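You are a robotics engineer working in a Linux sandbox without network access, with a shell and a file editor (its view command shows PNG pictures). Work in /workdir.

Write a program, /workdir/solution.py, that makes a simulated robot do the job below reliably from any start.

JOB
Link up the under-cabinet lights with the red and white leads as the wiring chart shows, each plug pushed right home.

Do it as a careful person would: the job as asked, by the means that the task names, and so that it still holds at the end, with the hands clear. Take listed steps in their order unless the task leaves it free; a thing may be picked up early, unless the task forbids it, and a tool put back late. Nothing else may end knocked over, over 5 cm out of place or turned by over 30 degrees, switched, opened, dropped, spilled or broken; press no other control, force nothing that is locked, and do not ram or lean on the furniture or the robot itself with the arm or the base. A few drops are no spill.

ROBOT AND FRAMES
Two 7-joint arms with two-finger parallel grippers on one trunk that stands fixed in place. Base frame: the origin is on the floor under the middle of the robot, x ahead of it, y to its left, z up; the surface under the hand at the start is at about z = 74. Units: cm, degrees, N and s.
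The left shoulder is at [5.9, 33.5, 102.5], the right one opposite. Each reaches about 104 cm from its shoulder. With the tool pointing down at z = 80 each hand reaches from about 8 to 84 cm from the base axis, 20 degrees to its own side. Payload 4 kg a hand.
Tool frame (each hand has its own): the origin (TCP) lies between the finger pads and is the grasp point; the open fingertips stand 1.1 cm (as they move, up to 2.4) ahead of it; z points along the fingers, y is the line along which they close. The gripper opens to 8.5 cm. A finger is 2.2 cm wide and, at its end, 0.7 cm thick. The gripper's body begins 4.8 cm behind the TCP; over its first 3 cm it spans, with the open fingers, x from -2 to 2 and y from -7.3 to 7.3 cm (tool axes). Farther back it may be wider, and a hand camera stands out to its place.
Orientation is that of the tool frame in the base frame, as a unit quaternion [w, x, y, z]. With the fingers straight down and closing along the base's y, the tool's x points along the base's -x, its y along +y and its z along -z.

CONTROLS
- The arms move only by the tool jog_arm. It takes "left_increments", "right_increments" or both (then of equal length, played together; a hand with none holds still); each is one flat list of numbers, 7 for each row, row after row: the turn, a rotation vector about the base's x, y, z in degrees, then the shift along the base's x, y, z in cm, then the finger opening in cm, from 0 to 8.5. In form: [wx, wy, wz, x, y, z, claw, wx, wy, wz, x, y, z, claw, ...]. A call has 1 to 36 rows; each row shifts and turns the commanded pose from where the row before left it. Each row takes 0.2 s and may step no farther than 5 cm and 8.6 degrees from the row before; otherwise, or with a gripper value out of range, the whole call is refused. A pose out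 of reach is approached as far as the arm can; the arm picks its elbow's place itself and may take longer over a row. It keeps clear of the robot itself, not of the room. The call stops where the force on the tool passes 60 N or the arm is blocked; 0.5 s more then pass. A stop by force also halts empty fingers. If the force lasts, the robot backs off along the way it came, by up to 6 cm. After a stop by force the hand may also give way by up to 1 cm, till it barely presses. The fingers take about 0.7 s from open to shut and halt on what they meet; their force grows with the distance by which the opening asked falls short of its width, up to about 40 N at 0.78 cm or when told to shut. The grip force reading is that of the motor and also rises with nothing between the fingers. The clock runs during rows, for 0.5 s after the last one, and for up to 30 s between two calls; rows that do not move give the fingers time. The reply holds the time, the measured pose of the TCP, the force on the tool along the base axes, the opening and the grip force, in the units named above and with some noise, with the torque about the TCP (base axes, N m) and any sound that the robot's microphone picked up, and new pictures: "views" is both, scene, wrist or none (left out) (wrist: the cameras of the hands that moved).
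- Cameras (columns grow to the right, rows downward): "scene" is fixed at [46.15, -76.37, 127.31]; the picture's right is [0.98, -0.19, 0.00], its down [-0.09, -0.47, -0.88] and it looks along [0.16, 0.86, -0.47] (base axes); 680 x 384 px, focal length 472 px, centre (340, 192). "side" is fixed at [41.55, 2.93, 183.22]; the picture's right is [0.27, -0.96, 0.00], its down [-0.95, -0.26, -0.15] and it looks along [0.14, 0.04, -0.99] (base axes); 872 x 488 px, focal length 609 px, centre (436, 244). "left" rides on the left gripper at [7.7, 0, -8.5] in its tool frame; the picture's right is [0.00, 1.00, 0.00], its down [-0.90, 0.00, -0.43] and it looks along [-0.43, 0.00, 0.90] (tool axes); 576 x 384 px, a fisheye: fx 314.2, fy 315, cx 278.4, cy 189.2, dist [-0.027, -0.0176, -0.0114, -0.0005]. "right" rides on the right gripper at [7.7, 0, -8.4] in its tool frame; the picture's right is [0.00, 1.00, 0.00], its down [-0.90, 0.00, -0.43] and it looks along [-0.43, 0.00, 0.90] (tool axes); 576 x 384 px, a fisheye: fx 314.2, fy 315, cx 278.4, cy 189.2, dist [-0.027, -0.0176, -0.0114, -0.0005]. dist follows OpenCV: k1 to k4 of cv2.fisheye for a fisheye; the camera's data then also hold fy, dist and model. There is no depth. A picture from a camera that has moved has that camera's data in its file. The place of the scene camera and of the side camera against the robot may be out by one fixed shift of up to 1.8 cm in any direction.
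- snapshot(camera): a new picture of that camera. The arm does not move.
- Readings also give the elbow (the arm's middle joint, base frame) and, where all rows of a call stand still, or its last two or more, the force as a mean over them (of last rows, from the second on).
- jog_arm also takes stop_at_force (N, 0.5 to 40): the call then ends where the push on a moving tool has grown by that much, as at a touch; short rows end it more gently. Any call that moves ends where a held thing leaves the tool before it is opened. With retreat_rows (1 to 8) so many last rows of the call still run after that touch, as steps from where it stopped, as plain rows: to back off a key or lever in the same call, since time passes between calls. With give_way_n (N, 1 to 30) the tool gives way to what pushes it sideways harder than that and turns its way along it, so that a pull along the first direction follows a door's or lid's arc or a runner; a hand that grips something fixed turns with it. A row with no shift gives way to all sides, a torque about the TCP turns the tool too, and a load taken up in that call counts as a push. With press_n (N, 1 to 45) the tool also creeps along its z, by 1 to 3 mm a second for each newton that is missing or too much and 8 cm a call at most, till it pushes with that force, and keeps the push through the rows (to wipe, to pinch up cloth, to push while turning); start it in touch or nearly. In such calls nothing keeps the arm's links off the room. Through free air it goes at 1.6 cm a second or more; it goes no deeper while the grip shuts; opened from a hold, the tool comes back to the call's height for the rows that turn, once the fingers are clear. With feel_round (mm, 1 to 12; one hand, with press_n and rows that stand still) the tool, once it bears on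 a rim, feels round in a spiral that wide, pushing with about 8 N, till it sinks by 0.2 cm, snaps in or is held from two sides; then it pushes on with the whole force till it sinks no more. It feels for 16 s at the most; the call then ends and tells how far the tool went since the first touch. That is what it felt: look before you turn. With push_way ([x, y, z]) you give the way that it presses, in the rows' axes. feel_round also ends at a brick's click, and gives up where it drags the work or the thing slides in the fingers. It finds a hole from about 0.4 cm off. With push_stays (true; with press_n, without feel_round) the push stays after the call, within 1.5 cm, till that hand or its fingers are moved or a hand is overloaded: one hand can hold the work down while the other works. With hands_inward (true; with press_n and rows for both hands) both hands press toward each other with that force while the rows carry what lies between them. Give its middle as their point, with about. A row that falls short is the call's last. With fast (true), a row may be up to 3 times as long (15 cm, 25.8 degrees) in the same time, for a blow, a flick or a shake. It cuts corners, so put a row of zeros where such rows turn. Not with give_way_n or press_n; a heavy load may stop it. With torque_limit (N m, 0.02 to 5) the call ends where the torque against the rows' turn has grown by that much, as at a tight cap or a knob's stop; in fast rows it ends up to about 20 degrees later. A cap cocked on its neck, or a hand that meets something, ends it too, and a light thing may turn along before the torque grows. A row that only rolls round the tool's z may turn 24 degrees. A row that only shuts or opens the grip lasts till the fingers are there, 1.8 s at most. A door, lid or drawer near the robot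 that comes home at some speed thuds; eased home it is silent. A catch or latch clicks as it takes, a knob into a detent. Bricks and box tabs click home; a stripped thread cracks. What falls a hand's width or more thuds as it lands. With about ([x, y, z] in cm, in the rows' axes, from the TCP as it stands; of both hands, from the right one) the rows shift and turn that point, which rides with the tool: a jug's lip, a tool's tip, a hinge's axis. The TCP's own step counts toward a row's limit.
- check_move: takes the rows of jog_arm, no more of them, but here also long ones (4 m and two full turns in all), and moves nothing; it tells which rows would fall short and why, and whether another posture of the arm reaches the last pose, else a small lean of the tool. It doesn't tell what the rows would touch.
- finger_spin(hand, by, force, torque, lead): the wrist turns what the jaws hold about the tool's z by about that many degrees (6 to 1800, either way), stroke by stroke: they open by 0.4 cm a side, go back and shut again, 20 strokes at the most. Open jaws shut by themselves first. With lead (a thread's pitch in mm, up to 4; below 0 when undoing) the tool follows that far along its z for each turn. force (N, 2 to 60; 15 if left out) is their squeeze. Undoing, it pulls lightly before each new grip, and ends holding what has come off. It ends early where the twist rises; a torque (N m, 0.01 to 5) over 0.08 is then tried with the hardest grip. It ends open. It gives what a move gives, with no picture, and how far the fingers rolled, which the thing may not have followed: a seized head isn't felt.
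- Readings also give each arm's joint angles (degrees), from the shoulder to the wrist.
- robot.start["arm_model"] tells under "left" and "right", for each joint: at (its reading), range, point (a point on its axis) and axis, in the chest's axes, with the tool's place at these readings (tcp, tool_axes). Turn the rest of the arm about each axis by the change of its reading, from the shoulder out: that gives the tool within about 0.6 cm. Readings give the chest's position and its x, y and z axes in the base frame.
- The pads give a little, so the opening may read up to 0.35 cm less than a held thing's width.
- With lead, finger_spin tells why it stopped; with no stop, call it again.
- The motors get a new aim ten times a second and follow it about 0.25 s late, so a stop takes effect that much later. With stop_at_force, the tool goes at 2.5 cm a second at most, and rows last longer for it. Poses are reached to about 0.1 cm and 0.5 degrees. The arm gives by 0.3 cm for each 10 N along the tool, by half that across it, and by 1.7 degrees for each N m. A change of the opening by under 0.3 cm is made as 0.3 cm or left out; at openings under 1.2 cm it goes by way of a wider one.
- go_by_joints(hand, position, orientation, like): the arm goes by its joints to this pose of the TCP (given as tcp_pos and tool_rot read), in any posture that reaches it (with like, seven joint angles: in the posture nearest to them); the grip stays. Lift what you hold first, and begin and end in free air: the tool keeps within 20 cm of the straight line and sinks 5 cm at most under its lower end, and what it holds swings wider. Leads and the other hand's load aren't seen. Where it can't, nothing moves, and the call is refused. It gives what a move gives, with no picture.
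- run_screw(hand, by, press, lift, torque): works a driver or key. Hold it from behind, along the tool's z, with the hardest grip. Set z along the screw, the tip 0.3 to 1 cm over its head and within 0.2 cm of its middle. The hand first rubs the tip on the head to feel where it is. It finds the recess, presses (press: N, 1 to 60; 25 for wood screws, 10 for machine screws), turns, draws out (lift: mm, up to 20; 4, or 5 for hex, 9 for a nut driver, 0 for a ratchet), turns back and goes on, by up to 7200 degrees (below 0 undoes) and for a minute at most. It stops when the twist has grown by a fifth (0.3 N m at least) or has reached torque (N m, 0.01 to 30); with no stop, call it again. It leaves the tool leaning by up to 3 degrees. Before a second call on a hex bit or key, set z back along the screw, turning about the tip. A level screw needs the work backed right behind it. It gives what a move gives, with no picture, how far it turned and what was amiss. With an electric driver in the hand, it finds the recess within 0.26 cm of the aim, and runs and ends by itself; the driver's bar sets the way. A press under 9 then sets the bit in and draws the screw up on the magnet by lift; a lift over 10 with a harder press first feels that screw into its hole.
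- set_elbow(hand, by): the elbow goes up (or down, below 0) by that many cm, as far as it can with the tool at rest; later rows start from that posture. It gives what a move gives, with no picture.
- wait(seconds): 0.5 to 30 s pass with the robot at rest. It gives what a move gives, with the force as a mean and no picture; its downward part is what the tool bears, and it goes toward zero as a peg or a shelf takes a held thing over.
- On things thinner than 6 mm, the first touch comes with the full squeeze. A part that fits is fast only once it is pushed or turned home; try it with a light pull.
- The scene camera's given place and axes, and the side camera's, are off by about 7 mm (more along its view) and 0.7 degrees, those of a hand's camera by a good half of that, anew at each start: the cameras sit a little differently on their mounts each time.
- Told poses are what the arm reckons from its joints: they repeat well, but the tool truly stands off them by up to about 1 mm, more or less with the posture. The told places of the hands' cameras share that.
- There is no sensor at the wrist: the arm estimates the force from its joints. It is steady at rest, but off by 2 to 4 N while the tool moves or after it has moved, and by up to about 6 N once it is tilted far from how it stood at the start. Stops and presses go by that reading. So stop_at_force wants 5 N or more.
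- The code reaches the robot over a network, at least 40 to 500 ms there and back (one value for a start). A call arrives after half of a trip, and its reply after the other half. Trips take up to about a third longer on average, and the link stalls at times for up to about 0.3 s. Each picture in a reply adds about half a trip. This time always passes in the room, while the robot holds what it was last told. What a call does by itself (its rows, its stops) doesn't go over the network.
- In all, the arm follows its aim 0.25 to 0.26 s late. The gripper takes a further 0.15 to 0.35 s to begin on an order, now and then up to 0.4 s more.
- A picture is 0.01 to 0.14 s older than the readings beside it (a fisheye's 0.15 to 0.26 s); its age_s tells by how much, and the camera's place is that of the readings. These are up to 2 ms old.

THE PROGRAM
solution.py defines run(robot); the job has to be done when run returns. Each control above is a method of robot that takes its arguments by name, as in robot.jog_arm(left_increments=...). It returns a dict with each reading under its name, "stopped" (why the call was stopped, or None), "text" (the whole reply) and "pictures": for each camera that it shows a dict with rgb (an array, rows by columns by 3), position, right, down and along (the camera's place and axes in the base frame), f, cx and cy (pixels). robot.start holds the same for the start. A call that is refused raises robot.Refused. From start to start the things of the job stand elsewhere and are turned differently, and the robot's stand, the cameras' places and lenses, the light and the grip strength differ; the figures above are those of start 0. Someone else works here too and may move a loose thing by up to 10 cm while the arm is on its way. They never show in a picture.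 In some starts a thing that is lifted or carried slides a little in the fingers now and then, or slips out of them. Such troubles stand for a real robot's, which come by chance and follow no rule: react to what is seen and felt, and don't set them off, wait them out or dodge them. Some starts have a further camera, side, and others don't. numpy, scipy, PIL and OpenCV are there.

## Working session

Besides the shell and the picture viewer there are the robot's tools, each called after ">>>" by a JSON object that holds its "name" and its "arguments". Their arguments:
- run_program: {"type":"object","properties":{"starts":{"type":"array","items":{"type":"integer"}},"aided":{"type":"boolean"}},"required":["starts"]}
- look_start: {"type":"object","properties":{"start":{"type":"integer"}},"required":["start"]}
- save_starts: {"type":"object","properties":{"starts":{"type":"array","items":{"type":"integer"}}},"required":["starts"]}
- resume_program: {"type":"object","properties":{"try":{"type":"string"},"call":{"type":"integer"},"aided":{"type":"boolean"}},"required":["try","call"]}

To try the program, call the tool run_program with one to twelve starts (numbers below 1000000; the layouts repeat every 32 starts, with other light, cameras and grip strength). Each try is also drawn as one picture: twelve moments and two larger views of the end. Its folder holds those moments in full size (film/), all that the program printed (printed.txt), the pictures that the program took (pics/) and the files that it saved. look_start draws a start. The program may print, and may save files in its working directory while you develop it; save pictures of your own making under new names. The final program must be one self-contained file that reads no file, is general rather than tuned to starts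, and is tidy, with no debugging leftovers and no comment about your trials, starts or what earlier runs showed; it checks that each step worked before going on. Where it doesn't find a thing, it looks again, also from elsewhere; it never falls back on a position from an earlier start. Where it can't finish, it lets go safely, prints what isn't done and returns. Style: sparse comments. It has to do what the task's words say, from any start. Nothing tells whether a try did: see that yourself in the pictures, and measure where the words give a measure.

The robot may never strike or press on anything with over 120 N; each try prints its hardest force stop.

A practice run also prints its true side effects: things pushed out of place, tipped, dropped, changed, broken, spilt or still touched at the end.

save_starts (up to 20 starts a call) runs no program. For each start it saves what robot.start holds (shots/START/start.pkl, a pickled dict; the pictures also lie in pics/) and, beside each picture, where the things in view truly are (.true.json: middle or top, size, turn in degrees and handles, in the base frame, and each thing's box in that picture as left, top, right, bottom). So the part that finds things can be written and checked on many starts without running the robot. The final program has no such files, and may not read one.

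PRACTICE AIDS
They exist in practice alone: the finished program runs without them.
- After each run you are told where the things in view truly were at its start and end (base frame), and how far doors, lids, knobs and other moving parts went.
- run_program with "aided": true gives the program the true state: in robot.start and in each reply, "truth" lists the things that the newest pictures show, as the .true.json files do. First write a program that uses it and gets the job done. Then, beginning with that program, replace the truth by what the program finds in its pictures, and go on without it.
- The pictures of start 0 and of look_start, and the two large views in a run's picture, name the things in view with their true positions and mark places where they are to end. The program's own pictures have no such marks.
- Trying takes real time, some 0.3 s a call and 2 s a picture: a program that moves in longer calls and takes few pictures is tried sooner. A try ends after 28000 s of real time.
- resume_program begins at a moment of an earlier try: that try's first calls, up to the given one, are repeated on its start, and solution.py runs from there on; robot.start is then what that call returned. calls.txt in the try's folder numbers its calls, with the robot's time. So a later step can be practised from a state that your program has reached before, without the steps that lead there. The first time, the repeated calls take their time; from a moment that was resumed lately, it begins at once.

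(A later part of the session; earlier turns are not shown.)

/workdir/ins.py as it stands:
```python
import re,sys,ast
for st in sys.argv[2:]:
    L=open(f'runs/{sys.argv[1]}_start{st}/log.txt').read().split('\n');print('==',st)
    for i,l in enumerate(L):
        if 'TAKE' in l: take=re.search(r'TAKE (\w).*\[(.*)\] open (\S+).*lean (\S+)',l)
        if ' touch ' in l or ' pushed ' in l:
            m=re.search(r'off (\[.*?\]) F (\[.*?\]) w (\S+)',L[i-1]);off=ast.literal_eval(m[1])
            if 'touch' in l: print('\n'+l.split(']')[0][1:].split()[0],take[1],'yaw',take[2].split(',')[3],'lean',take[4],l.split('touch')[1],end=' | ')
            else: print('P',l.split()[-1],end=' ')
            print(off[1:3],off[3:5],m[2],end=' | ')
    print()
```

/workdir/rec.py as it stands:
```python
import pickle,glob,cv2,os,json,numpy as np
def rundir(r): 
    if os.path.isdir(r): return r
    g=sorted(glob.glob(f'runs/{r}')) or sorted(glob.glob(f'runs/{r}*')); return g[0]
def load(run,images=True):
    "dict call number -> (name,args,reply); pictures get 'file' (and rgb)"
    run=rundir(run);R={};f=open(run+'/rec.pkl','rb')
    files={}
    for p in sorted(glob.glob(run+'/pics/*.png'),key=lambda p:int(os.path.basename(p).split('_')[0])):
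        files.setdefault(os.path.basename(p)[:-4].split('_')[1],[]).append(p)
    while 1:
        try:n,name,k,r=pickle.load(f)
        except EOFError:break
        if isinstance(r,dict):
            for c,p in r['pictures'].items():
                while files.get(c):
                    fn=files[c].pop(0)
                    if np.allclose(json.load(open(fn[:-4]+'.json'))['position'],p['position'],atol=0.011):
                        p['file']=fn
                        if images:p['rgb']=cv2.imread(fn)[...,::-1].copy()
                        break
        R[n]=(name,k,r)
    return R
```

View /workdir/v/a.png

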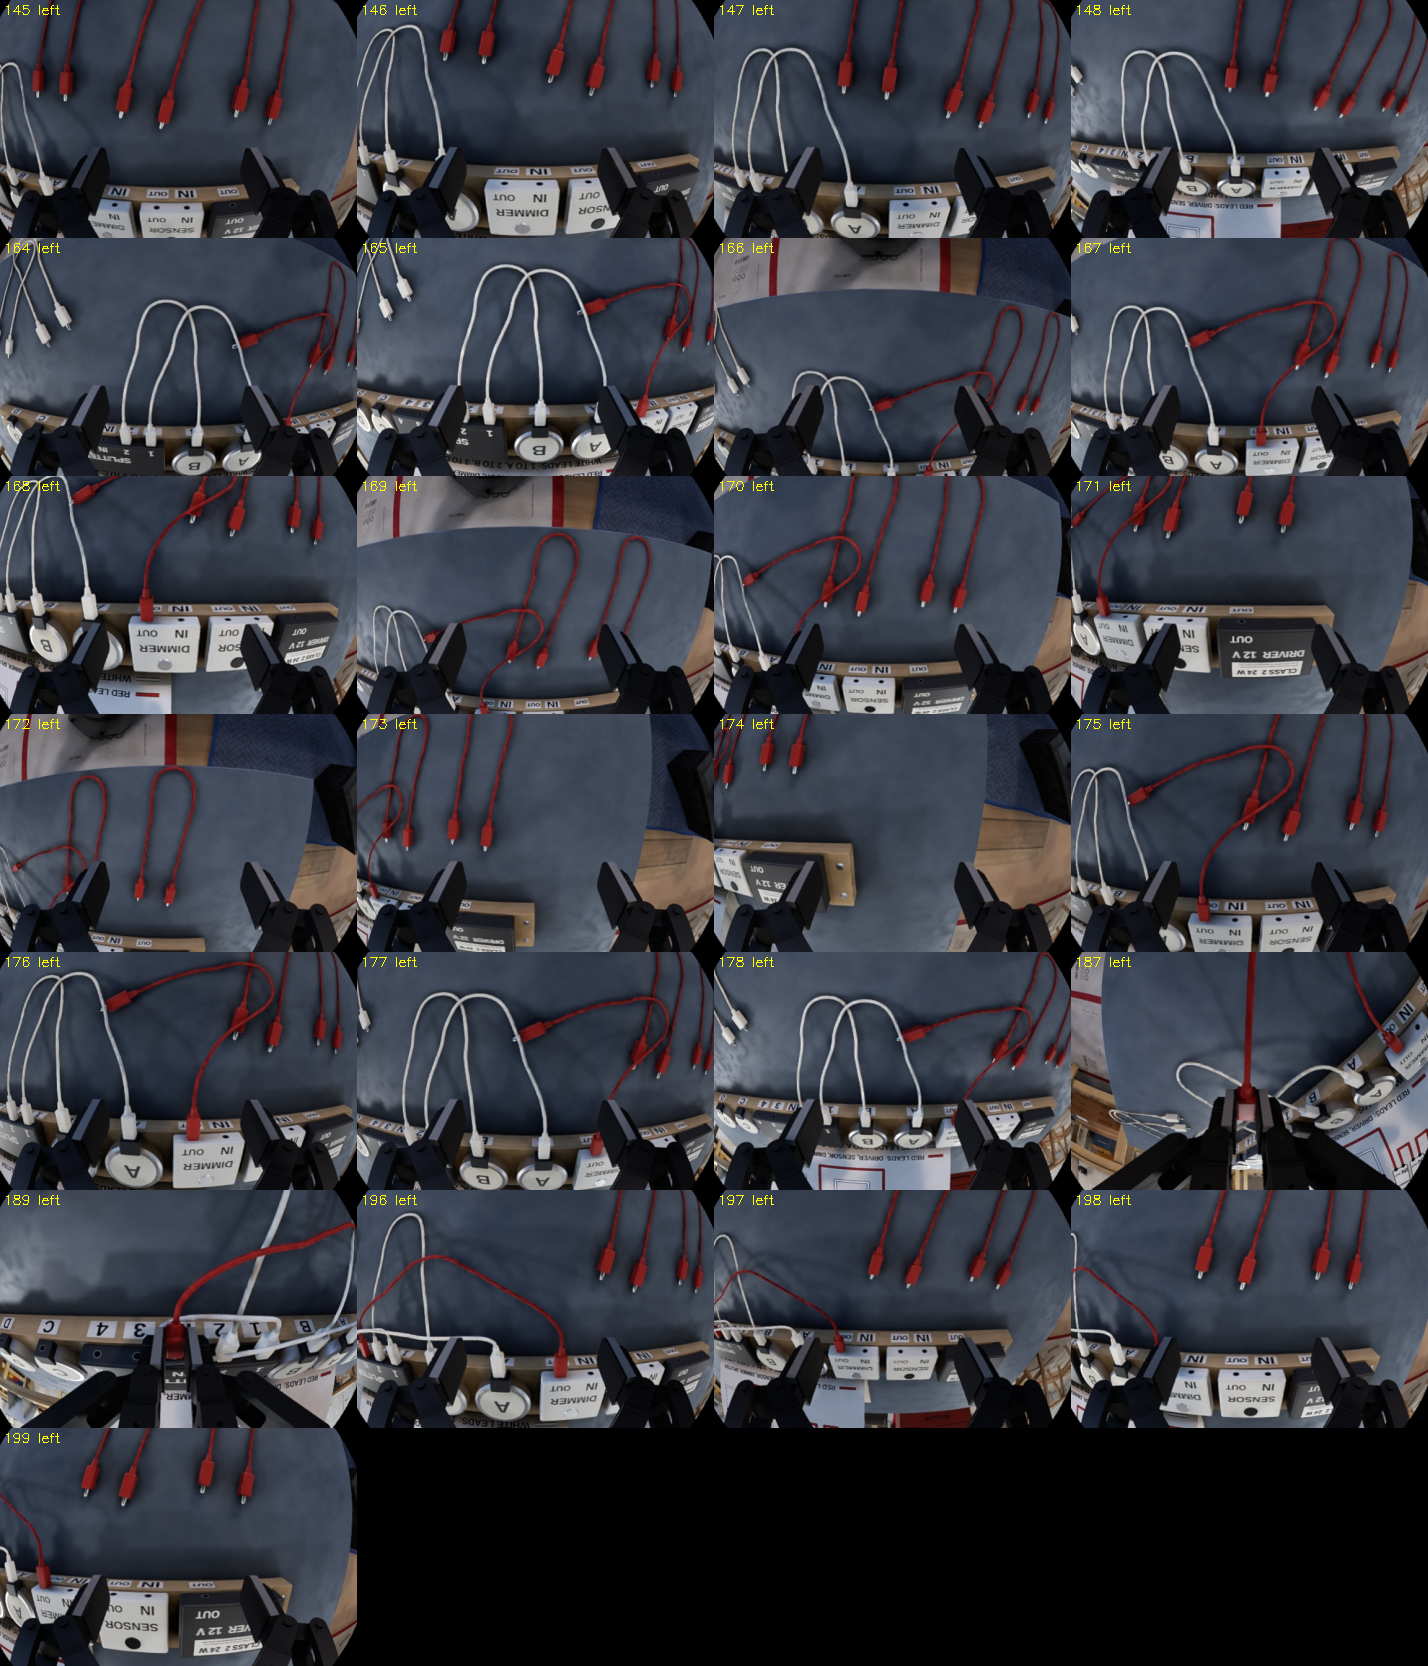

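```bash
cd /workdir; grep -h -E "blocked|out of reach|left the tool" runs/008_start*/log.txt | cut -c1-520; python - <<'E'
import rec
R=rec.load('008_start7',False)
for n in (180,181,182,188,194,195,196): print(n,R[n][0],R[n][2]['text'][:700] if n in(180,181,182,195) else R[n][2]['left_joint angles'], '\n')
E
```

```text
[28 72] left go [69.54, 56.0, 87.72, -0.03, -6.0, 0.0] off [-2.54, -1.46, 0.9, 0.04, 0.96, -0.11] F [-0.4, 0.2, 1.1] w 8.52  ['left hand out of reach, approached as far as the arm can: row 5 (row 5: joint 7 at its end (1 is at the shoulder); short by 3.1 cm and 1.0 degrees)']
[40 100] left go [69.51, 0.5, 87.72, -0.03, -6.0, 0.0] off [-2.51, 0.59, 0.3, 0.05, 0.04, -0.34] F [-0.5, 1.2, -0.2] w 8.52  ['left hand out of reach, approached as far as the arm can: row 5 (row 5: joint 4 at its end (1 is at the shoulder); short by 2.6 cm and 0.0 degrees)']
[62 166] left go [69.51, 2.23, 87.72, -0.03, -6.0, 0.0] off [-0.07, 2.34, -0.13, -0.09, 1.64, 0.22] F [-0.3, 1.4, 1.1] w 8.52  ['left hand out of reach, approached as far as the arm can: row 6 (row 6: joint 4 at its end (1 is at the shoulder); short by 2.4 cm and 1.0 degrees)']
[97 249] left go [69.5, -9.5, 87.72, -0.03, -6.0, 0.0] off [-8.11, 1.98, 1.09, 0.03, -0.54, 0.0] F [-0.9, 0.1, -0.6] w 8.52  ['left hand out of reach, approached as far as the arm can: row 4 (row 4: joint 4 at its end (1 is at the shoulder); short by 4.2 cm and 0.0 degrees)']
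[121 315] left go [70.74, 50.33, 86.51, -0.03, -7.81, 0.0] off [-0.08, -3.49, 0.03, 0.13, 0.13, 0.24] F [0.3, 1.2, -0.8] w 8.52  ['left hand out of reach, approached as far as the arm can: row 2 (row 2: joint 7 at its end (1 is at the shoulder); short by 3.5 cm and 0.0 degrees)']
[136 345] left go [69.54, 52.94, 87.72, -0.03, -6.0, 0.0] off [0.12, -1.8, -0.11, -0.08, 1.64, -0.23] F [-0.6, 0.3, -0.4] w 8.47  ['left hand out of reach, approached as far as the arm can: row 4 (row 4: joint 7 at its end (1 is at the shoulder); short by 1.8 cm and 1.0 degrees)']
[158 399] left go [69.54, 55.5, 87.72, -0.03, -6.0, 0.0] off [-3.93, 0.09, 0.58, -0.08, -0.42, -0.01] F [-2.1, 1.2, 0.1] w 8.47  ['left hand out of reach, approached as far as the arm can: row 5 (row 5: joint 7 at its end (1 is at the shoulder); short by 4.0 cm and 0.0 degrees)']
[170 427] left go [69.5, -4.5, 87.72, -0.03, -6.0, 0.0] off [-5.22, 1.32, 0.73, 0.04, -0.65, -0.23] F [-0.3, 0.0, -0.5] w 8.47  ['left hand out of reach, approached as far as the arm can: row 4 (row 4: joint 4 at its end (1 is at the shoulder); short by 1.2 cm and 0.0 degrees)']
[175 451] left go [70.16, 46.96, 86.14, -0.03, -11.25, 0.0] off [-0.37, -1.38, 0.16, 0.04, 1.16, -0.11] F [-1.5, 1.2, -0.2] w 8.47  ['left hand out of reach, approached as far as the arm can: row 2 (row 2: joint 7 at its end (1 is at the shoulder); short by 1.5 cm and 1.0 degrees)']
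[176 452] left go [69.85, 54.96, 86.29, -0.03, -9.81, 0.0] off [-0.14, -8.72, -0.05, 0.11, -0.18, 0.35] F [-2.5, 1.6, 0.0] w 8.47  ['left hand out of reach, approached as far as the arm can: row 1 (row 1: joint 7 at its end (1 is at the shoulder); short by 4.0 cm and 0.0 degrees)']
[192 484] left go [69.48, 17.36, 85.78, -0.03, -15.0, 0.0] off [-0.34, 1.04, -0.03, -0.17, 0.75, -0.26] F [-2.0, 1.0, -0.9] w 8.52  ['left hand out of reach, approached as far as the arm can: row 2 (row 2: joint 4 at its end (1 is at the shoulder); short by 1.1 cm and 1.0 degrees)']
[195 491] left go [67.48, -0.64, 86.29, -0.03, -9.81, 0.0] off [-0.87, 1.22, 0.34, -0.08, 3.04, -0.01] F [-1.9, -0.9, 0.8] w 8.52  ['left hand out of reach, approached as far as the arm can: row 4 (row 4: joint 4 at its end (1 is at the shoulder); short by 1.5 cm and 3.0 degrees)']
[222 550] right go [69.51, 0.41, 87.72, -0.03, -6.0, 0.0] off [-2.74, -1.34, 0.37, 0.01, -0.19, 0.34] F [-1.5, -1.0, 1.8] w 8.52  ['right hand out of reach, approached as far as the arm can: row 3 (row 3: joint 4 at its end (1 is at the shoulder); short by 3.1 cm and 0.0 degrees)']
[224 555] right go [59.19, 10.55, 89.49, -0.03, -8.0, 0.0] off [-0.68, -0.38, 0.04, -0.08, -0.02, -0.01] F [-0.8, -1.6, 2.0] w 8.52  ['right hand out of reach, approached as far as the arm can: row 3 (row 3: joint 4 at its end (1 is at the shoulder); short by 0.7 cm and 0.0 degrees)']
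[227 569] left go [69.48, 12.6, 85.78, -0.03, -15.0, 0.0] off [-0.79, 2.0, 0.14, 0.06, 1.56, -0.23] F [-1.6, -0.3, -0.1] w 8.52  ['left hand out of reach, approached as far as the arm can: row 2 (row 2: joint 4 at its end (1 is at the shoulder); short by 2.2 cm and 2.0 degrees)']
[230 576] left go [66.75, -5.4, 86.29, -0.03, -9.81, 0.0] off [-1.38, 2.05, 0.55, -0.19, 4.88, -0.12] F [-1.9, 0.3, 1.1] w 8.47  ['left hand out of reach, approached as far as the arm can: row 4 (row 4: joint 4 at its end (1 is at the shoulder); short by 2.5 cm and 5.0 degrees)']
[248 618] right go [70.15, -1.28, 86.58, -0.03, -7.23, 0.0] off [-1.13, -0.65, 0.52, 0.02, 3.91, 0.23] F [-0.7, 0.2, 1.1] w 8.52  ['right hand out of reach, approached as far as the arm can: row 3 (row 3: joint 4 at its end (1 is at the shoulder); short by 1.4 cm and 4.0 degrees)']
[249 620] right go [70.53, 3.72, 86.39, -0.03, -8.92, 0.0] off [-1.59, -5.45, 0.56, 0.03, 5.6, 0.11] F [-1.2, -1.6, 2.0] w 8.52  ['right hand out of reach, approached as far as the arm can: row 1 (row 1: joint 4 at its end (1 is at the shoulder); short by 2.8 cm and 3.0 degrees)']
[250 621] right go [70.53, 11.72, 86.39, -0.03, -8.92, 0.0] off [-1.64, -13.12, 0.57, 0.14, 5.71, 0.23] F [-1.3, -1.5, 2.2] w 8.52  ['right hand out of reach, approached as far as the arm can: row 1 (row 1: joint 4 at its end (1 is at the shoulder); short by 4.2 cm and 2.0 degrees)']
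[251 623] right go [69.51, 9.89, 87.72, -0.03, -6.0, 0.0] off [-0.73, -10.83, -0.74, 0.13, 2.79, 0.69] F [-1.1, -0.1, 2.1] w 8.52  ['right hand out of reach, approached as far as the arm can: row 1 (row 1: joint 4 at its end (1 is at the shoulder); short by 3.4 cm and 1.0 degrees)']
[254 630] right go [69.5, -5.12, 87.72, -0.03, -6.0, 0.0] off [-0.69, 0.05, 0.15, -0.08, 0.16, -0.01] F [-2.6, -1.3, 1.5] w 8.52  ['right hand out of reach, approached as far as the arm can: row 5 (row 5: joint 4 at its end (1 is at the shoulder); short by 0.8 cm and 0.0 degrees)']
[274 682] left go [69.48, 10.5, 85.78, -0.03, -15.0, 0.0] off [-0.57, 3.39, 0.15, 0.17, 2.71, -0.22] F [-1.8, 0.9, -0.8] w 8.52  ['left hand out of reach, approached as far as the arm can: row 2 (row 2: joint 4 at its end (1 is at the shoulder); short by 3.5 cm and 3.0 degrees)']
[277 689] left go [68.37, -7.5, 86.29, -0.03, -9.81, 0.0] off [-2.24, 3.23, 1.05, 0.03, 7.63, 0.0] F [0.7, -0.4, 0.1] w 8.52  ['left hand out of reach, approached as far as the arm can: row 3 (row 3: joint 4 at its end (1 is at the shoulder); short by 1.0 cm and 2.0 degrees)']
[306 749] right go [69.51, 7.23, 87.72, -0.03, -6.0, 0.0] off [-6.13, -3.11, 0.99, -0.08, -0.77, -0.12] F [-1.6, -2.6, 1.4] w 8.52  ['right hand out of reach, approached as far as the arm can: row 2 (row 2: joint 4 at its end (1 is at the shoulder); short by 3.0 cm and 0.0 degrees)']
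[328 801] left go [69.51, 5.5, 87.72, -0.03, -6.0, 0.0] off [-0.39, 0.1, 0.06, 0.13, 0.27, 0.35] F [1.2, 0.3, 0.9] w 8.47  ['left hand out of reach, approached as far as the arm can: row 5 (row 5: joint 4 at its end (1 is at the shoulder); short by 0.4 cm and 0.0 degrees)']
[331 808] left go [69.5, -9.5, 87.72, -0.03, -6.0, 0.0] off [-8.16, 2.07, 1.01, -0.2, -0.65, -0.01] F [0.3, 1.8, 0.5] w 8.47  ['left hand out of reach, approached as far as the arm can: row 4 (row 4: joint 4 at its end (1 is at the shoulder); short by 4.2 cm and 0.0 degrees)']
[367 890] right go [69.51, -3.3, 87.72, -0.03, -6.0, 0.0] off [-1.28, -0.66, 0.18, 0.02, -0.07, 0.11] F [0.0, -1.5, 0.1] w 8.52  ['right hand out of reach, approached as far as the arm can: row 3 (row 3: joint 4 at its end (1 is at the shoulder); short by 1.5 cm and 0.0 degrees)']
[370 897] right go [69.51, 12.49, 87.72, -0.03, -6.0, 0.0] off [-8.79, -4.52, 1.44, 0.24, -1.11, 0.24] F [-2.5, -2.3, 1.8] w 8.52  ['right hand out of reach, approached as far as the arm can: row 1 (row 1: joint 4 at its end (1 is at the shoulder); short by 2.2 cm and 0.0 degrees)']
[381 924] left go [69.54, 55.5, 87.72, -0.03, -6.0, 0.0] off [-3.68, 0.15, 0.49, 0.35, -0.42, 0.36] F [-2.3, 0.5, 0.5] w 8.47  ['left hand out of reach, approached as far as the arm can: row 5 (row 5: joint 7 at its end (1 is at the shoulder); short by 3.8 cm and 0.0 degrees)']
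[393 952] left go [69.5, -4.5, 87.72, -0.03, -6.0, 0.0] off [-5.19, 1.3, 0.64, 0.04, -0.54, -0.11] F [-2.2, -1.2, -0.5] w 8.47  ['left hand out of reach, approached as far as the arm can: row 4 (row 4: joint 4 at its end (1 is at the shoulder); short by 1.1 cm and 0.0 degrees)']
[399 974] right go [69.48, 0.94, 85.78, -0.03, -15.0, 0.0] off [-2.96, -3.81, 0.63, -0.1, 5.82, 0.22] F [-0.7, -1.6, 0.9] w 8.52  ['right hand out of reach, approached as far as the arm can: row 1 (row 1: joint 4 at its end (1 is at the shoulder); short by 1.7 cm and 2.0 degrees)']
[400 975] right go [66.19, 8.94, 86.29, -0.03, -9.81, 0.0] off [0.09, -10.86, 0.03, 0.02, 0.97, 0.11] F [-0.8, -2.2, 0.8] w 8.52  ['right hand out of reach, approached as far as the arm can: row 1 (row 1: joint 4 at its end (1 is at the shoulder); short by 3.0 cm and 1.0 degrees)']
[439 1065] left go [69.54, 56.0, 87.72, -0.03, -6.0, 0.0] off [-2.56, -1.48, 0.91, 0.13, 0.96, 0.23] F [0.2, 0.8, 2.1] w 8.47  ['left hand out of reach, approached as far as the arm can: row 5 (row 5: joint 7 at its end (1 is at the shoulder); short by 3.1 cm and 1.0 degrees)']
[451 1092] left go [69.51, 0.5, 87.72, -0.03, -6.0, 0.0] off [-2.53, 0.67, 0.31, 0.04, 0.04, -0.23] F [-1.3, 1.2, -0.1] w 8.47  ['left hand out of reach, approached as far as the arm can: row 5 (row 5: joint 4 at its end (1 is at the shoulder); short by 2.6 cm and 0.0 degrees)']
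[466 1133] left go [69.51, 2.3, 87.72, -0.03, -6.0, 0.0] off [-1.63, 0.27, 0.1, 0.17, 0.15, -0.57] F [-1.6, -0.5, -1.2] w 8.47  ['left hand out of reach, approached as far as the arm can: row 5 (row 5: joint 4 at its end (1 is at the shoulder); short by 1.7 cm and 0.0 degrees)']
[491 1195] left go [69.5, -9.5, 87.72, -0.03, -6.0, 0.0] off [-7.94, 1.96, 1.07, -0.07, -0.42, -0.24] F [1.2, 0.3, -0.2] w 8.47  ['left hand out of reach, approached as far as the arm can: row 4 (row 4: joint 4 at its end (1 is at the shoulder); short by 4.1 cm and 0.0 degrees)']
[496 1215] right go [70.03, -10.34, 86.08, -0.03, -11.83, 0.0] off [-0.53, -1.53, 0.08, -0.08, 1.73, -0.01] F [-1.9, -1.3, 2.6] w 8.52  ['right hand out of reach, approached as far as the arm can: row 2 (row 2: joint 4 at its end (1 is at the shoulder); short by 1.7 cm and 2.0 degrees)']
[497 1216] right go [69.6, -2.34, 86.29, -0.03, -9.81, 0.0] off [-0.19, -8.38, -0.11, -0.1, -0.06, 0.22] F [-2.3, -2.1, 1.3] w 8.52  ['right hand out of reach, approached as far as the arm can: row 1 (row 1: joint 4 at its end (1 is at the shoulder); short by 3.6 cm and 0.0 degrees)']
[513 1251] right go [69.5, -4.54, 87.72, -0.03, -6.0, 0.0] off [-1.01, 0.15, 0.11, 0.02, -0.07, 0.23] F [-1.3, -0.7, 2.4] w 8.52  ['right hand out of reach, approached as far as the arm can: row 5 (row 5: joint 4 at its end (1 is at the shoulder); short by 1.0 cm and 0.0 degrees)']
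[524 1278] right go [69.47, -14.48, 85.78, -0.03, -15.0, 0.0] off [-0.64, -0.85, 0.13, 0.13, 1.56, 0.13] F [-2.0, -2.0, 0.5] w 8.52  ['right hand out of reach, approached as far as the arm can: row 2 (row 2: joint 4 at its end (1 is at the shoulder); short by 1.1 cm and 2.0 degrees)']
[579 1400] left go [69.5, -9.5, 87.72, -0.03, -6.0, 0.0] off [-8.15, 2.03, 1.09, 0.02, -0.65, 0.11] F [-0.1, 0.1, 1.2] w 8.47  ['left hand out of reach, approached as far as the arm can: row 4 (row 4: joint 4 at its end (1 is at the shoulder); short by 4.2 cm and 0.0 degrees)']
[584 1419] right go [69.47, -14.36, 85.78, -0.03, -15.0, 0.0] off [-0.72, -0.81, 0.12, 0.06, 1.45, -0.23] F [-1.7, -0.9, 2.4] w 8.47  ['right hand out of reach, approached as far as the arm can: row 2 (row 2: joint 4 at its end (1 is at the shoulder); short by 1.1 cm and 2.0 degrees)']
[619 1499] left go [69.51, 2.54, 87.72, -0.03, -6.0, 0.0] off [-2.08, -0.3, -0.39, -0.19, -0.54, -0.24] F [-3.0, 2.3, 0.0] w 8.47  ['left hand out of reach, approached as far as the arm can: row 2 (row 2: joint 4 at its end (1 is at the shoulder); short by 2.1 cm and 1.0 degrees)']
[650 1573] left go [69.54, 56.0, 87.72, -0.03, -6.0, 0.0] off [-2.63, -1.53, 0.97, 0.15, 0.84, -0.11] F [-3.1, -0.2, 1.2] w 8.47  ['left hand out of reach, approached as far as the arm can: row 5 (row 5: joint 7 at its end (1 is at the shoulder); short by 3.2 cm and 1.0 degrees)']
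[662 1600] left go [69.51, 0.5, 87.72, -0.03, -6.0, 0.0] off [-2.61, 0.64, 0.35, -0.19, -0.07, -0.13] F [-1.9, -0.5, -0.6] w 8.47  ['left hand out of reach, approached as far as the arm can: row 5 (row 5: joint 4 at its end (1 is at the shoulder); short by 2.7 cm and 0.0 degrees)']
[693 1676] left go [69.51, 2.24, 87.72, -0.03, -6.0, 0.0] off [0.08, 2.35, -0.11, 0.16, 1.76, -0.34] F [-0.1, 2.5, 1.6] w 8.52  ['left hand out of reach, approached as far as the arm can: row 4 (row 4: joint 4 at its end (1 is at the shoulder); short by 2.3 cm and 2.0 degrees)']
[778 1864] left go [71.51, 5.5, 84.72, -0.03, -6.0, 0.0] off [-0.16, 3.99, -0.05, -0.2, 0.27, -0.01] F [0.1, 0.0, 2.5] w 8.52  ['left hand out of reach, approached as far as the arm can: row 2 (row 2: joint 4 at its end (1 is at the shoulder); short by 4.1 cm and 0.0 degrees)']
[779 1865] left go [71.51, -2.5, 84.72, -0.03, -6.0, 0.0] off [-0.34, 11.18, -0.07, -0.07, 0.38, -0.23] F [-0.7, 1.6, -1.1] w 8.52  ['left hand out of reach, approached as far as the arm can: row 1 (row 1: joint 4 at its end (1 is at the shoulder); short by 3.1 cm and 0.0 degrees)']
[780 1866] left go [71.5, -10.5, 84.72, -0.03, -6.0, 0.0] off [-0.51, 17.97, -0.09, -0.07, 0.96, -0.35] F [-0.6, 0.2, 0.0] w 8.52  ['left hand out of reach, approached as far as the arm can: row 1 (row 1: joint 4 at its end (1 is at the shoulder); short by 3.7 cm and 1.0 degrees)']
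[29 79] left go [69.26, 55.56, 87.71, 0.04, -6.0, 0.0] off [-2.23, -0.92, 0.67, 0.77, 0.38, -0.08] F [-2.3, -0.1, -0.9] w 8.53  ['left hand out of reach, approached as far as the arm can: row 5 (row 5: joint 7 at its end (1 is at the shoulder); short by 2.4 cm and 1.0 degrees)']
[41 108] left go [69.3, -4.44, 87.71, 0.04, -6.0, 0.0] off [-5.04, 1.21, 0.65, -0.04, -0.54, 0.11] F [-2.3, 2.7, -0.5] w 8.53  ['left hand out of reach, approached as far as the arm can: row 4 (row 4: joint 4 at its end (1 is at the shoulder); short by 1.0 cm and 0.0 degrees)']
[43 128] left go [67.92, -10.12, 86.28, 0.04, -9.81, 0.0] off [-8.58, 0.79, 2.97, -0.03, 1.9, -0.11] F [-1.4, 1.5, 0.9] w 8.53  ['left hand out of reach, approached as far as the arm can: row 1 (row 1: joint 4 at its end (1 is at the shoulder); short by 4.4 cm and 1.0 degrees)']
[46 135] left go [69.26, 7.88, 85.76, 0.04, -15.0, 0.0] off [-1.8, -4.08, 0.59, -0.15, 6.86, -0.01] F [-1.0, -0.2, -0.7] w 8.53  ['left hand out of reach, approached as far as the arm can: row 1 (row 1: joint 4 at its end (1 is at the shoulder); short by 1.8 cm and 3.0 degrees)']
[74 199] right go [69.29, 7.81, 87.71, 0.04, -6.0, 0.0] off [-6.14, -3.23, 0.95, 0.41, -0.88, 0.26] F [-0.5, -1.6, -0.8] w 8.53  ['right hand out of reach, approached as far as the arm can: row 2 (row 2: joint 4 at its end (1 is at the shoulder); short by 3.1 cm and 0.0 degrees)']
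< truncated lines 55-90 >
... cm and 1.0 degrees)']
[244 589] right go [69.01, -5.21, 86.33, -0.05, -9.81, 0.0] off [0.48, 2.23, 0.31, -0.07, 6.25, 0.23] F [-1.3, -1.5, 1.6] w 8.5  ['right hand out of reach, approached as far as the arm can: row 3 (row 3: joint 4 at its end (1 is at the shoulder); short by 2.3 cm and 6.0 degrees)']
[245 592] right go [69.69, -13.21, 86.0, -0.05, -13.01, 0.0] off [-0.31, 4.47, 0.24, 0.02, 4.52, 0.34] F [-2.1, 0.4, -1.0] w 8.5  ['right hand out of reach, approached as far as the arm can: row 2 (row 2: joint 4 at its end (1 is at the shoulder); short by 1.1 cm and 1.0 degrees)']
[276 660] right go [69.39, 5.13, 87.76, -0.05, -6.0, 0.0] off [-4.94, -2.46, 0.86, 0.04, -0.65, 0.11] F [-1.4, -1.0, -0.2] w 8.5  ['right hand out of reach, approached as far as the arm can: row 2 (row 2: joint 4 at its end (1 is at the shoulder); short by 1.7 cm and 0.0 degrees)']
[278 668] right go [70.98, -1.19, 86.83, -0.05, -5.4, 0.0] off [-4.73, 2.23, 0.7, 0.15, -0.21, 0.23] F [-0.8, 0.8, 0.2] w 8.5  ['right hand out of reach, approached as far as the arm can: row 5 (row 5: joint 4 at its end (1 is at the shoulder); short by 1.2 cm and 0.0 degrees)']
[302 720] left go [69.02, 2.9, 86.33, -0.05, -9.81, 0.0] off [-0.81, 1.15, 0.3, 0.18, 3.04, -0.34] F [1.1, -1.2, -1.3] w 8.5  ['left hand out of reach, approached as far as the arm can: row 4 (row 4: joint 4 at its end (1 is at the shoulder); short by 1.5 cm and 3.0 degrees)']
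[317 751] left go [69.38, 0.08, 87.76, -0.05, -6.0, 0.0] off [0.11, 3.2, -0.15, 0.05, 2.79, -0.11] F [1.8, -2.0, -1.9] w 8.5  ['left hand out of reach, approached as far as the arm can: row 4 (row 4: joint 4 at its end (1 is at the shoulder); short by 3.1 cm and 3.0 degrees)']
[347 821] left go [69.38, 0.52, 87.76, -0.05, -6.0, 0.0] off [-2.26, 0.5, 0.22, 0.05, 0.38, -0.11] F [0.8, -1.4, -1.5] w 8.5  ['left hand out of reach, approached as far as the arm can: row 5 (row 5: joint 4 at its end (1 is at the shoulder); short by 2.3 cm and 0.0 degrees)']
[350 832] left go [68.77, -1.88, 86.33, -0.05, -9.81, 0.0] off [-6.06, -2.16, 1.23, -0.15, 0.75, -0.36] F [1.2, -2.2, -1.8] w 8.5  ['left hand out of reach, approached as far as the arm can: row 4 (row 4: joint 4 at its end (1 is at the shoulder); short by 2.3 cm and 1.0 degrees)']
[353 839] left go [69.6, 16.12, 85.94, -0.05, -13.66, 0.0] off [-0.27, -0.59, -0.05, 0.06, 1.03, -0.11] F [0.3, -2.8, -1.8] w 8.5  ['left hand out of reach, approached as far as the arm can: row 2 (row 2: joint 4 at its end (1 is at the shoulder); short by 0.7 cm and 1.0 degrees)']
[407 951] right go [69.39, 9.73, 87.76, -0.05, -6.0, 0.0] off [-7.46, -3.79, 1.21, -0.06, -1.45, -0.12] F [-1.1, -0.1, -0.8] w 8.5  ['right hand out of reach, approached as far as the arm can: row 1 (row 1: joint 4 at its end (1 is at the shoulder); short by 0.6 cm and 0.0 degrees)']
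[429 1002] right go [71.18, -0.67, 86.98, -0.05, -4.16, 0.0] off [-1.09, -0.62, 0.4, 0.05, 3.58, 0.11] F [-1.0, -0.4, 0.3] w 8.5  ['right hand out of reach, approached as far as the arm can: row 3 (row 3: joint 4 at its end (1 is at the shoulder); short by 1.3 cm and 3.0 degrees)']
[430 1003] right go [71.18, 4.33, 86.98, -0.05, -4.16, 0.0] off [-1.15, -5.43, 0.29, -0.07, 3.58, -0.0] F [-0.3, 0.8, -0.1] w 8.5  ['right hand out of reach, approached as far as the arm can: row 1 (row 1: joint 4 at its end (1 is at the shoulder); short by 2.7 cm and 2.0 degrees)']
[431 1004] right go [71.19, 12.33, 86.98, -0.05, -4.16, 0.0] off [-1.28, -13.1, 0.27, 0.05, 3.7, 0.11] F [0.3, -0.2, -1.2] w 8.5  ['right hand out of reach, approached as far as the arm can: row 1 (row 1: joint 4 at its end (1 is at the shoulder); short by 4.1 cm and 1.0 degrees)']
[437 1021] left go [69.38, -0.15, 87.76, -0.05, -6.0, 0.0] off [-2.82, 0.52, 0.27, 0.05, 0.04, 0.0] F [0.2, -1.0, -2.1] w 8.5  ['left hand out of reach, approached as far as the arm can: row 5 (row 5: joint 4 at its end (1 is at the shoulder); short by 2.9 cm and 0.0 degrees)']
[440 1028] left go [69.37, -11.64, 87.76, -0.05, -6.0, 0.0] off [-9.75, 1.88, 1.22, 0.04, -0.65, 0.11] F [0.9, -1.5, -1.4] w 8.5  ['left hand out of reach, approached as far as the arm can: row 3 (row 3: joint 4 at its end (1 is at the shoulder); short by 1.7 cm and 0.0 degrees)']
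[453 1059] left go [71.27, 4.14, 87.05, -0.05, -3.61, 0.0] off [-0.14, 2.51, 0.01, 0.05, 0.52, 0.0] F [-1.3, -1.9, -2.6] w 8.5  ['left hand out of reach, approached as far as the arm can: row 2 (row 2: joint 4 at its end (1 is at the shoulder); short by 2.6 cm and 0.0 degrees)']
[455 1064] left go [71.25, -8.86, 87.05, -0.05, -3.61, 0.0] off [-2.27, 4.22, 1.01, 0.16, 7.28, -0.12] F [-0.2, -1.9, -2.5] w 8.5  ['left hand out of reach, approached as far as the arm can: row 2 (row 2: joint 4 at its end (1 is at the shoulder); short by 1.1 cm and 2.0 degrees)']
[478 1119] left go [69.38, 0.52, 87.76, -0.05, -6.0, 0.0] off [-2.48, 0.64, 0.35, -0.16, 0.04, -0.36] F [0.9, -1.9, -0.9] w 8.5  ['left hand out of reach, approached as far as the arm can: row 5 (row 5: joint 4 at its end (1 is at the shoulder); short by 2.6 cm and 0.0 degrees)']
[506 1183] left go [69.38, -2.9, 87.76, -0.05, -6.0, 0.0] off [-4.19, 0.85, 0.52, -0.06, 0.04, -0.12] F [0.5, -2.9, -1.7] w 8.5  ['left hand out of reach, approached as far as the arm can: row 5 (row 5: joint 4 at its end (1 is at the shoulder); short by 4.4 cm and 0.0 degrees)']
[508 1187] left go [60.6, -11.09, 86.33, -0.05, -9.81, 0.0] off [-0.93, 2.26, 1.6, 0.19, 0.97, -0.33] F [-1.0, -2.0, -0.8] w 8.5  ['left hand out of reach, approached as far as the arm can: row 2 (row 2: joint 4 at its end (1 is at the shoulder); short by 2.9 cm and 1.0 degrees)']
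[529 1229] left go [70.81, -4.62, 87.21, -0.18, 5.61, 1.04] off [-0.11, 0.08, -1.74, -0.01, 0.34, -0.34] F [-0.9, -1.6, -2.7] w 2.26  ['left hand out of reach, approached as far as the arm can: row 3 (row 3: joint 4 at its end (1 is at the shoulder); short by 1.7 cm and 0.0 degrees)']
[540 1255] left go [71.39, 8.52, 84.76, -0.05, -6.0, 0.0] off [-0.13, 0.88, -0.08, 0.28, 0.04, 0.01] F [0.4, -1.2, -2.5] w 8.5  ['left hand out of reach, approached as far as the arm can: row 2 (row 2: joint 4 at its end (1 is at the shoulder); short by 0.9 cm and 0.0 degrees)']
[541 1256] left go [71.38, 0.52, 84.76, -0.05, -6.0, 0.0] off [-0.24, 7.82, -0.07, 0.18, 0.61, -0.45] F [0.8, -0.6, -2.7] w 8.5  ['left hand out of reach, approached as far as the arm can: row 1 (row 1: joint 4 at its end (1 is at the shoulder); short by 3.4 cm and 0.0 degrees)']
[542 1258] left go [71.38, -7.48, 84.76, -0.05, -6.0, 0.0] off [-0.46, 14.96, -0.07, 0.17, 0.96, -0.11] F [0.4, -1.8, -2.5] w 8.5  ['left hand out of reach, approached as far as the arm can: row 1 (row 1: joint 4 at its end (1 is at the shoulder); short by 3.0 cm and 0.0 degrees)']
[30 78] right go [69.5, -54.57, 87.71, 0.13, -6.0, 0.0] off [-3.39, -0.4, 0.57, -0.11, -0.65, -0.34] F [-0.2, 0.6, 1.2] w 8.52  ['right hand out of reach, approached as far as the arm can: row 3 (row 3: joint 7 at its end (1 is at the shoulder); short by 3.4 cm and 1.0 degrees)']
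[42 105] right go [69.36, 5.43, 87.71, 0.13, -6.0, 0.0] off [-5.18, -2.57, 0.8, 0.09, -1.11, 0.24] F [-0.1, -1.1, -1.0] w 8.52  ['right hand out of reach, approached as far as the arm can: row 2 (row 2: joint 4 at its end (1 is at the shoulder); short by 1.9 cm and 0.0 degrees)']
[44 126] right go [70.39, 5.97, 86.38, 0.13, -8.85, 0.0] off [-9.75, 1.94, 1.89, -0.04, 0.94, 0.35] F [-0.3, -1.6, -1.3] w 8.52  ['right hand out of reach, approached as far as the arm can: row 3 (row 3: joint 4 at its end (1 is at the shoulder); short by 1.3 cm and 0.0 degrees)']
[45 128] right go [70.41, -2.03, 86.38, 0.13, -8.85, 0.0] off [-8.35, 8.11, 1.46, -0.04, 1.06, 0.35] F [0.2, -0.6, -0.7] w 8.52  ['right hand out of reach, approached as far as the arm can: row 1 (row 1: joint 4 at its end (1 is at the shoulder); short by 2.4 cm and 1.0 degrees)']
[46 131] right go [70.06, -7.03, 86.56, 0.13, -7.23, 0.0] off [-1.23, 1.64, 0.12, -0.04, 0.35, 0.35] F [0.7, 1.4, -1.4] w 8.52  ['right hand out of reach, approached as far as the arm can: row 4 (row 4: joint 4 at its end (1 is at the shoulder); short by 2.0 cm and 0.0 degrees)']
[65 171] right go [69.38, -2.5, 87.71, 0.13, -6.0, 0.0] off [-2.04, 0.47, 0.25, -0.26, -0.31, 0.22] F [-0.1, 0.4, -1.3] w 8.52  ['right hand out of reach, approached as far as the arm can: row 5 (row 5: joint 4 at its end (1 is at the shoulder); short by 2.1 cm and 0.0 degrees)']
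[74 192] right go [69.49, -51.21, 87.71, 0.13, -6.0, 0.0] off [-0.62, 0.2, 0.1, 0.22, -0.19, -0.1] F [-0.5, 1.9, 0.9] w 8.52  ['right hand out of reach, approached as far as the arm can: row 5 (row 5: joint 7 at its end (1 is at the shoulder); short by 0.7 cm and 0.0 degrees)']
[77 204] right go [69.2, -1.41, 86.56, 0.13, -7.23, 0.0] off [-0.81, -0.47, 0.25, 0.09, 2.54, 0.35] F [1.3, 1.0, 1.1] w 8.52  ['right hand out of reach, approached as far as the arm can: row 3 (row 3: joint 4 at its end (1 is at the shoulder); short by 1.0 cm and 3.0 degrees)']
[78 206] right go [70.03, 3.6, 86.15, 0.13, -11.05, 0.0] off [-1.74, -5.24, 0.72, 0.09, 6.46, 0.24] F [1.8, -0.6, 1.1] w 8.52  ['right hand out of reach, approached as far as the arm can: row 1 (row 1: joint 4 at its end (1 is at the shoulder); short by 2.7 cm and 3.0 degrees)']
[79 207] right go [69.74, 11.59, 86.28, 0.13, -9.81, 0.0] off [-1.49, -12.88, 0.47, 0.09, 5.33, 0.35] F [1.5, -0.9, 1.1] w 8.52  ['right hand out of reach, approached as far as the arm can: row 1 (row 1: joint 4 at its end (1 is at the shoulder); short by 4.1 cm and 2.0 degrees)']
[94 238] right go [67.18, 0.03, 86.28, 0.13, -9.81, 0.0] off [2.27, 2.92, 0.56, 0.11, 11.87, 0.45] F [1.3, 3.0, -3.1] w 8.52  ['right hand out of reach, approached as far as the arm can: row 2 (row 2: joint 4 at its end (1 is at the shoulder); short by 1.8 cm and 6.0 degrees)']
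[95 239] right go [69.36, -7.97, 85.76, 0.13, -15.0, 0.0] off [-0.03, 9.65, 1.02, -0.01, 15.46, 0.46] F [0.6, 0.7, -2.2] w 8.52  ['right hand out of reach, approached as far as the arm can: row 1 (row 1: joint 4 at its end (1 is at the shoulder); short by 2.4 cm and 4.0 degrees)']
[113 278] right go [69.36, 7.68, 87.71, 0.13, -6.0, 0.0] off [1.08, -6.78, -0.29, -0.01, 8.29, -0.0] F [0.0, 1.0, 1.3] w 8.52  ['right hand out of reach, approached as far as the arm can: row 2 (row 2: joint 4 at its end (1 is at the shoulder); short by 3.1 cm and 4.0 degrees)']
[128 316] right go [69.37, -11.29, 85.76, 0.13, -15.0, 0.0] off [-1.11, -1.18, 0.23, -0.03, 2.26, 0.13] F [-0.1, -1.1, -0.1] w 8.52  ['right hand out of reach, approached as far as the arm can: row 2 (row 2: joint 4 at its end (1 is at the shoulder); short by 1.6 cm and 2.0 degrees)']
[165 399] left go [69.38, -1.43, 87.71, 0.13, -6.0, 0.0] off [-6.17, -2.98, 1.0, -0.23, -1.0, -0.24] F [-1.1, 0.9, 1.4] w 8.52  ['left hand out of reach, approached as far as the arm can: row 2 (row 2: joint 4 at its end (1 is at the shoulder); short by 3.0 cm and 0.0 degrees)']
[176 428] left go [67.66, 8.1, 85.76, 0.13, -15.0, 0.0] off [-0.86, 1.27, 0.13, -0.03, 1.11, 0.13] F [0.5, 0.4, -0.1] w 8.52  ['left hand out of reach, approached as far as the arm can: row 2 (row 2: joint 4 at its end (1 is at the shoulder); short by 1.6 cm and 1.0 degrees)']
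[179 435] left go [62.6, -9.91, 86.28, 0.13, -9.81, 0.0] off [-1.08, 1.49, 0.43, 0.12, 3.85, -0.33] F [-0.3, 1.2, -0.1] w 8.52  ['left hand out of reach, approached as far as the arm can: row 4 (row 4: joint 4 at its end (1 is at the shoulder); short by 1.9 cm and 4.0 degrees)']
[195 468] left go [69.92, -16.89, 87.19, 0.25, 23.54, 0.07] off [-0.77, 0.64, -4.73, -0.31, -2.09, 2.05] F [-2.1, 1.8, -5.1] w 2.24  ['stops so far: 1', 'stopped in row 5 (left hand): the arm was blocked; the commanded pose is now the measured one']
[370 860] right go [69.39, -4.57, 87.71, 0.13, -6.0, 0.0] off [-0.58, -0.22, 0.08, 0.2, 0.16, 0.36] F [0.5, -0.6, 0.3] w 8.52  ['right hand out of reach, approached as far as the arm can: row 3 (row 3: joint 4 at its end (1 is at the shoulder); short by 0.6 cm and 0.0 degrees)', 'stops so far: 1']
[373 866] right go [69.35, 10.43, 87.71, 0.13, -6.0, 0.0] off [-7.74, -3.83, 1.22, -0.04, -1.45, 0.35] F [0.7, -0.5, -1.3] w 8.52  ['right hand out of reach, approached as far as the arm can: row 1 (row 1: joint 4 at its end (1 is at the shoulder); short by 1.0 cm and 0.0 degrees)', 'stops so far: 1']
[439 1023] right go [71.39, -4.57, 84.71, 0.13, -6.0, 0.0] off [-0.08, -4.91, -0.01, -0.02, 0.16, 0.12] F [-0.8, -0.1, -1.2] w 8.52  ['right hand out of reach, approached as far as the arm can: row 1 (row 1: joint 4 at its end (1 is at the shoulder); short by 0.9 cm and 0.0 degrees)', 'stops so far: 1']
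[440 1024] right go [71.37, 3.43, 84.71, 0.13, -6.0, 0.0] off [-0.22, -11.9, -0.09, -0.14, 0.5, 0.23] F [-2.6, -1.4, -1.6] w 8.52  ['right hand out of reach, approached as far as the arm can: row 1 (row 1: joint 4 at its end (1 is at the shoulder); short by 3.3 cm and 0.0 degrees)', 'stops so far: 1']
[441 1025] right go [71.35, 11.43, 84.71, 0.13, -6.0, 0.0] off [-0.37, -19.0, -0.07, -0.15, 0.73, 0.34] F [-0.6, -1.7, 0.4] w 8.52  ['right hand out of reach, approached as far as the arm can: row 1 (row 1: joint 4 at its end (1 is at the shoulder); short by 3.1 cm and 0.0 degrees)', 'stops so far: 1']
180 check_move left hand would fall short: row 8, 9 (row 8: joint 4 at its end (1 is at the shoulder); short by 1.1 cm and 3.0 degrees; no clear posture reaches the last pose from here; it does with the tool turned by [0.0, -30.0, 0.0] degrees about the base axes) 

181 check_move left hand would fall short: row 8, 9 (row 8: joint 4 at its end (1 is at the shoulder); short by 4.4 cm and 12.0 degrees; no clear posture reaches the last pose from here; it does with the tool turned by [-21.0, -21.0, -3.0] degrees about the base axes) 

182 check_move every row is in reach 

188 jog_arm [35.6, 76.6, -61.4, 25.9, 79.5, 78.6, 119.0] 

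194 jog_arm [36.5, 80.0, -58.8, 22.0, 77.4, 75.3, 122.0] 

195 jog_arm time: 468.4
left_tcp_pos: [69.15, -16.25, 82.46]
left_tool_rot: [0.186, 0.004, 0.982, 0.018]
left_ft_force: [-2.1, 1.8, -5.1]
left_mean force: [-0.97, 1.91, -5.38]
left_wrist_torque: [-0.01, 0.05, -0.2]
left_gripper_width: 2.24
left_grip_force: 0.1
left_joint angles: [39.0, 80.4, -57.4, 15.1, 74.3, 79.7, 127.4]
left_elbow: [38.69, 7.61, 110.01]
right_tcp_pos: [50.04, -44.95, 94.93]
right_tool_rot: [-0.001, 0.002, 1.0, 0.0]
right_ft_force: [0.0, 1.0, 1.5]
right_mean force: [0.04, 1.03, 1.5]
right_wrist_torque: [-0.15, -0.17, 0.05]
right_gripper_width: 2.28
right_grip_force: 0.0
right_joint angles: [-55.3, 66.2, -101.1, 91.2, 65.5, 99.7, 139.4]
right_elbow: [26.7, -65.2, 120.02]
left joints al 

196 jog_arm [9.7, 74.8, -69.8, 29.0, 59.3, 101.6, 142.4] 
```

```bash
cd /workdir; python - <<'E'
import pickle,numpy as np
for st in (0,5):
    s=pickle.load(open(f'shots/{st}/start.pkl','rb'));m=s['arm_model']
    print(s['chest position'],s['chest axes'])
    if st==0: print(m.keys(), m['left'])
E
python ins.py 008 0 | cut -c1-230
```

```text
[0.01, -0.0, 102.48] [[1.0, 0.0004, 0.0], [-0.0004, 1.0, 0.0], [0.0, 0.0, 1.0]]
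dict_keys(['left', 'right']) {'at': [-11.91, 20.77, -34.31, 81.13, 11.49, 81.52, 157.66], 'range': [[-175.0, 175.0], [-126.0, 126.0], [-175.0, 175.0], [2.0, 145.0], [-175.0, 175.0], [-117.0, 117.0], [-175.0, 175.0]], 'point': [[6.0, 33.0, -12.84], [5.89, 33.53, 0.0], [13.06, 35.69, 19.67], [20.13, 36.64, 39.47], [38.99, 28.22, 36.57], [48.68, 24.22, 35.03], [48.69, 24.14, 18.29]], 'axis': [[0.0, 0.0, -1.0], [-0.2064, 0.9785, 0.0], [0.3469, 0.0732, 0.935], [0.3452, 0.917, -0.1999], [0.9151, -0.3762, -0.1452], [0.3798, 0.9251, -0.0029], [0.001, -0.0035, -1.0]], 'slides': [False, False, False, False, False, False, False], 'tcp': [48.7, 24.09, 4.08], 'tool_axes': [[-1.0, -0.0003, -0.001], [-0.0003, 1.0, -0.0036], [0.001, -0.0035, -1.0]]}
[-0.01, -0.0, 102.47] [[1.0, 0.0, 0.0], [0.0, 1.0, 0.0], [0.0, 0.0, 1.0]]
== 0

57 l yaw  -28.05 lean 7  sensor OUT 0.0 0.51 | [0.03, 0.05] [0.27, 0.34] [-0.8, 2.2, 1.3] | P 0.01 [0.04, 0.07] [-0.06, -0.58] [-4.7, 0.8, 2.2] | 
112 l yaw  -39.1 lean 7  dimmer IN 0.0 0.47 | [0.07, 0.05] [-0.1, -0.23] [0.5, 2.2, -0.5] | P 0.02 [0.05, 0.09] [-0.07, -0.69] [-4.4, 1.4, 3.4] | 
131 l yaw  17.55 lean 7  sensor IN 0.0 0.68 | [0.04, -0.07] [-0.07, -0.35] [-0.9, 0.4, -2.1] | P 0.03 [0.06, -0.06] [-0.08, -0.35] [-4.4, 1.4, -1.6] | 
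186 l yaw  16.08 lean 7  driver OUT 0.0 0.64 | [0.04, 0.06] [0.27, 0.22] [1.7, -0.8, 0.5] | P -0.03 [0.07, 0.12] [0.02, -0.93] [-5.3, 2.0, 2.6] | 
205 l yaw  -7.88 lean 7  light A 0.0 0.53 | [0.04, 0.07] [0.15, -0.23] [0.7, 1.0, 0.2] | P -0.07 [0.06, 0.09] [-0.18, -0.35] [-3.3, 1.5, 3.5] | 
240 l yaw  -14.96 lean 7  splitter 1 0.0 0.8 | [0.07, 0.02] [0.02, 0.34] [-1.0, 1.1, 0.1] | P -0.0 [0.04, 0.07] [-0.17, -0.69] [-5.5, 1.2, 3.7] | 
290 l yaw  -55.26 lean 7  light B 0.0 0.59 | [0.06, 0.05] [-0.18, -0.23] [-0.7, 0.5, 1.1] | P 0.11 [0.05, 0.06] [-0.06, -0.35] [-6.4, 3.1, 0.7] | 
346 l yaw  -53.2 lean 24  splitter 2 0.0 1.15 | [-0.14, 0.02] [0.19, -0.1] [0.2, 1.9, 0.1] | 
348 l yaw  -53.2 lean 24  splitter 2 0.3 1.17 | [0.01, -0.07] [-0.28, 0.01] [1.3, 1.2, -1.2] | 
350 l yaw  -53.2 lean 24  splitter 2 -0.3 1.1 | [0.02, 0.04] [0.23, -0.1] [0.8, -0.6, 0.6] | 
410 r yaw  -37.55 lean 7  splitter 2 0.0 0.62 | [0.03, 0.08] [0.02, -0.12] [0.0, -0.4, 0.8] | P 0.04 [0.03, 0.1] [0.26, -0.69] [-5.4, -2.5, 3.4] | 
507 r yaw  -29.57 lean 7  splitter 3 0.0 0.36 | [0.04, 0.06] [0.03, -0.0] [-3.4, -1.9, 0.5] | P -0.05 [0.04, 0.09] [0.25, -0.81] [-5.7, -2.3, 3.0] | 
535 r yaw  -30.6 lean 7  light C 0.0 0.93 | [0.03, 0.08] [-0.21, 0.22] [-2.7, -1.3, 2.9] | 
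537 r yaw  -30.6 lean 7  light C 0.3 0.94 | [0.0, -0.19] [0.39, 0.11] [-2.1, 0.2, -0.9] | 
539 r yaw  -30.6 lean 7  light C -0.3 0.92 | [0.04, 0.01] [-0.22, -0.35] [-1.6, -0.5, 1.1] | 
595 r yaw  -43.22 lean 7  light C 0.0 0.57 | [0.05, 0.07] [0.03, 0.22] [-3.8, -1.2, 2.4] | P 0.01 [0.03, 0.07] [0.37, -0.58] [-7.2, -1.5, 4.5] | 
688 l yaw  -42.93 lean 7  dimmer OUT 0.0 0.68 | [0.04, 0.08] [0.05, -0.12] [-0.4, 1.1, 1.2] | P -0.03 [0.04, 0.1] [0.06, -0.81] [-4.1, 1.6, 0.9] | 
717 l yaw  -62.14 lean 15  splitter IN 0.0 0.53 | [0.06, -0.01] [0.24, -0.41] [0.4, 1.1, 0.2] | P 0.07 [0.05, 0.01] [0.09, -0.75] [-4.2, 0.3, 1.2] | 
737 r yaw  -9.6 lean 7  light D 0.0 0.36 | [0.02, 0.09] [0.27, -0.46] [-1.5, -0.8, 1.9] | P -0.08 [0.02, 0.07] [0.39, -0.69] [-5.2, -2.1, 3.1] | 
764 r yaw  -9.49 lean 7  splitter 4 0.0 0.38 | [0.02, 0.04] [0.26, -0.35] [-2.8, -0.3, 0.9] | P -0.07 [0.04, 0.02] [0.15, -0.58] [-4.4, -2.8, 1.8] | 
```

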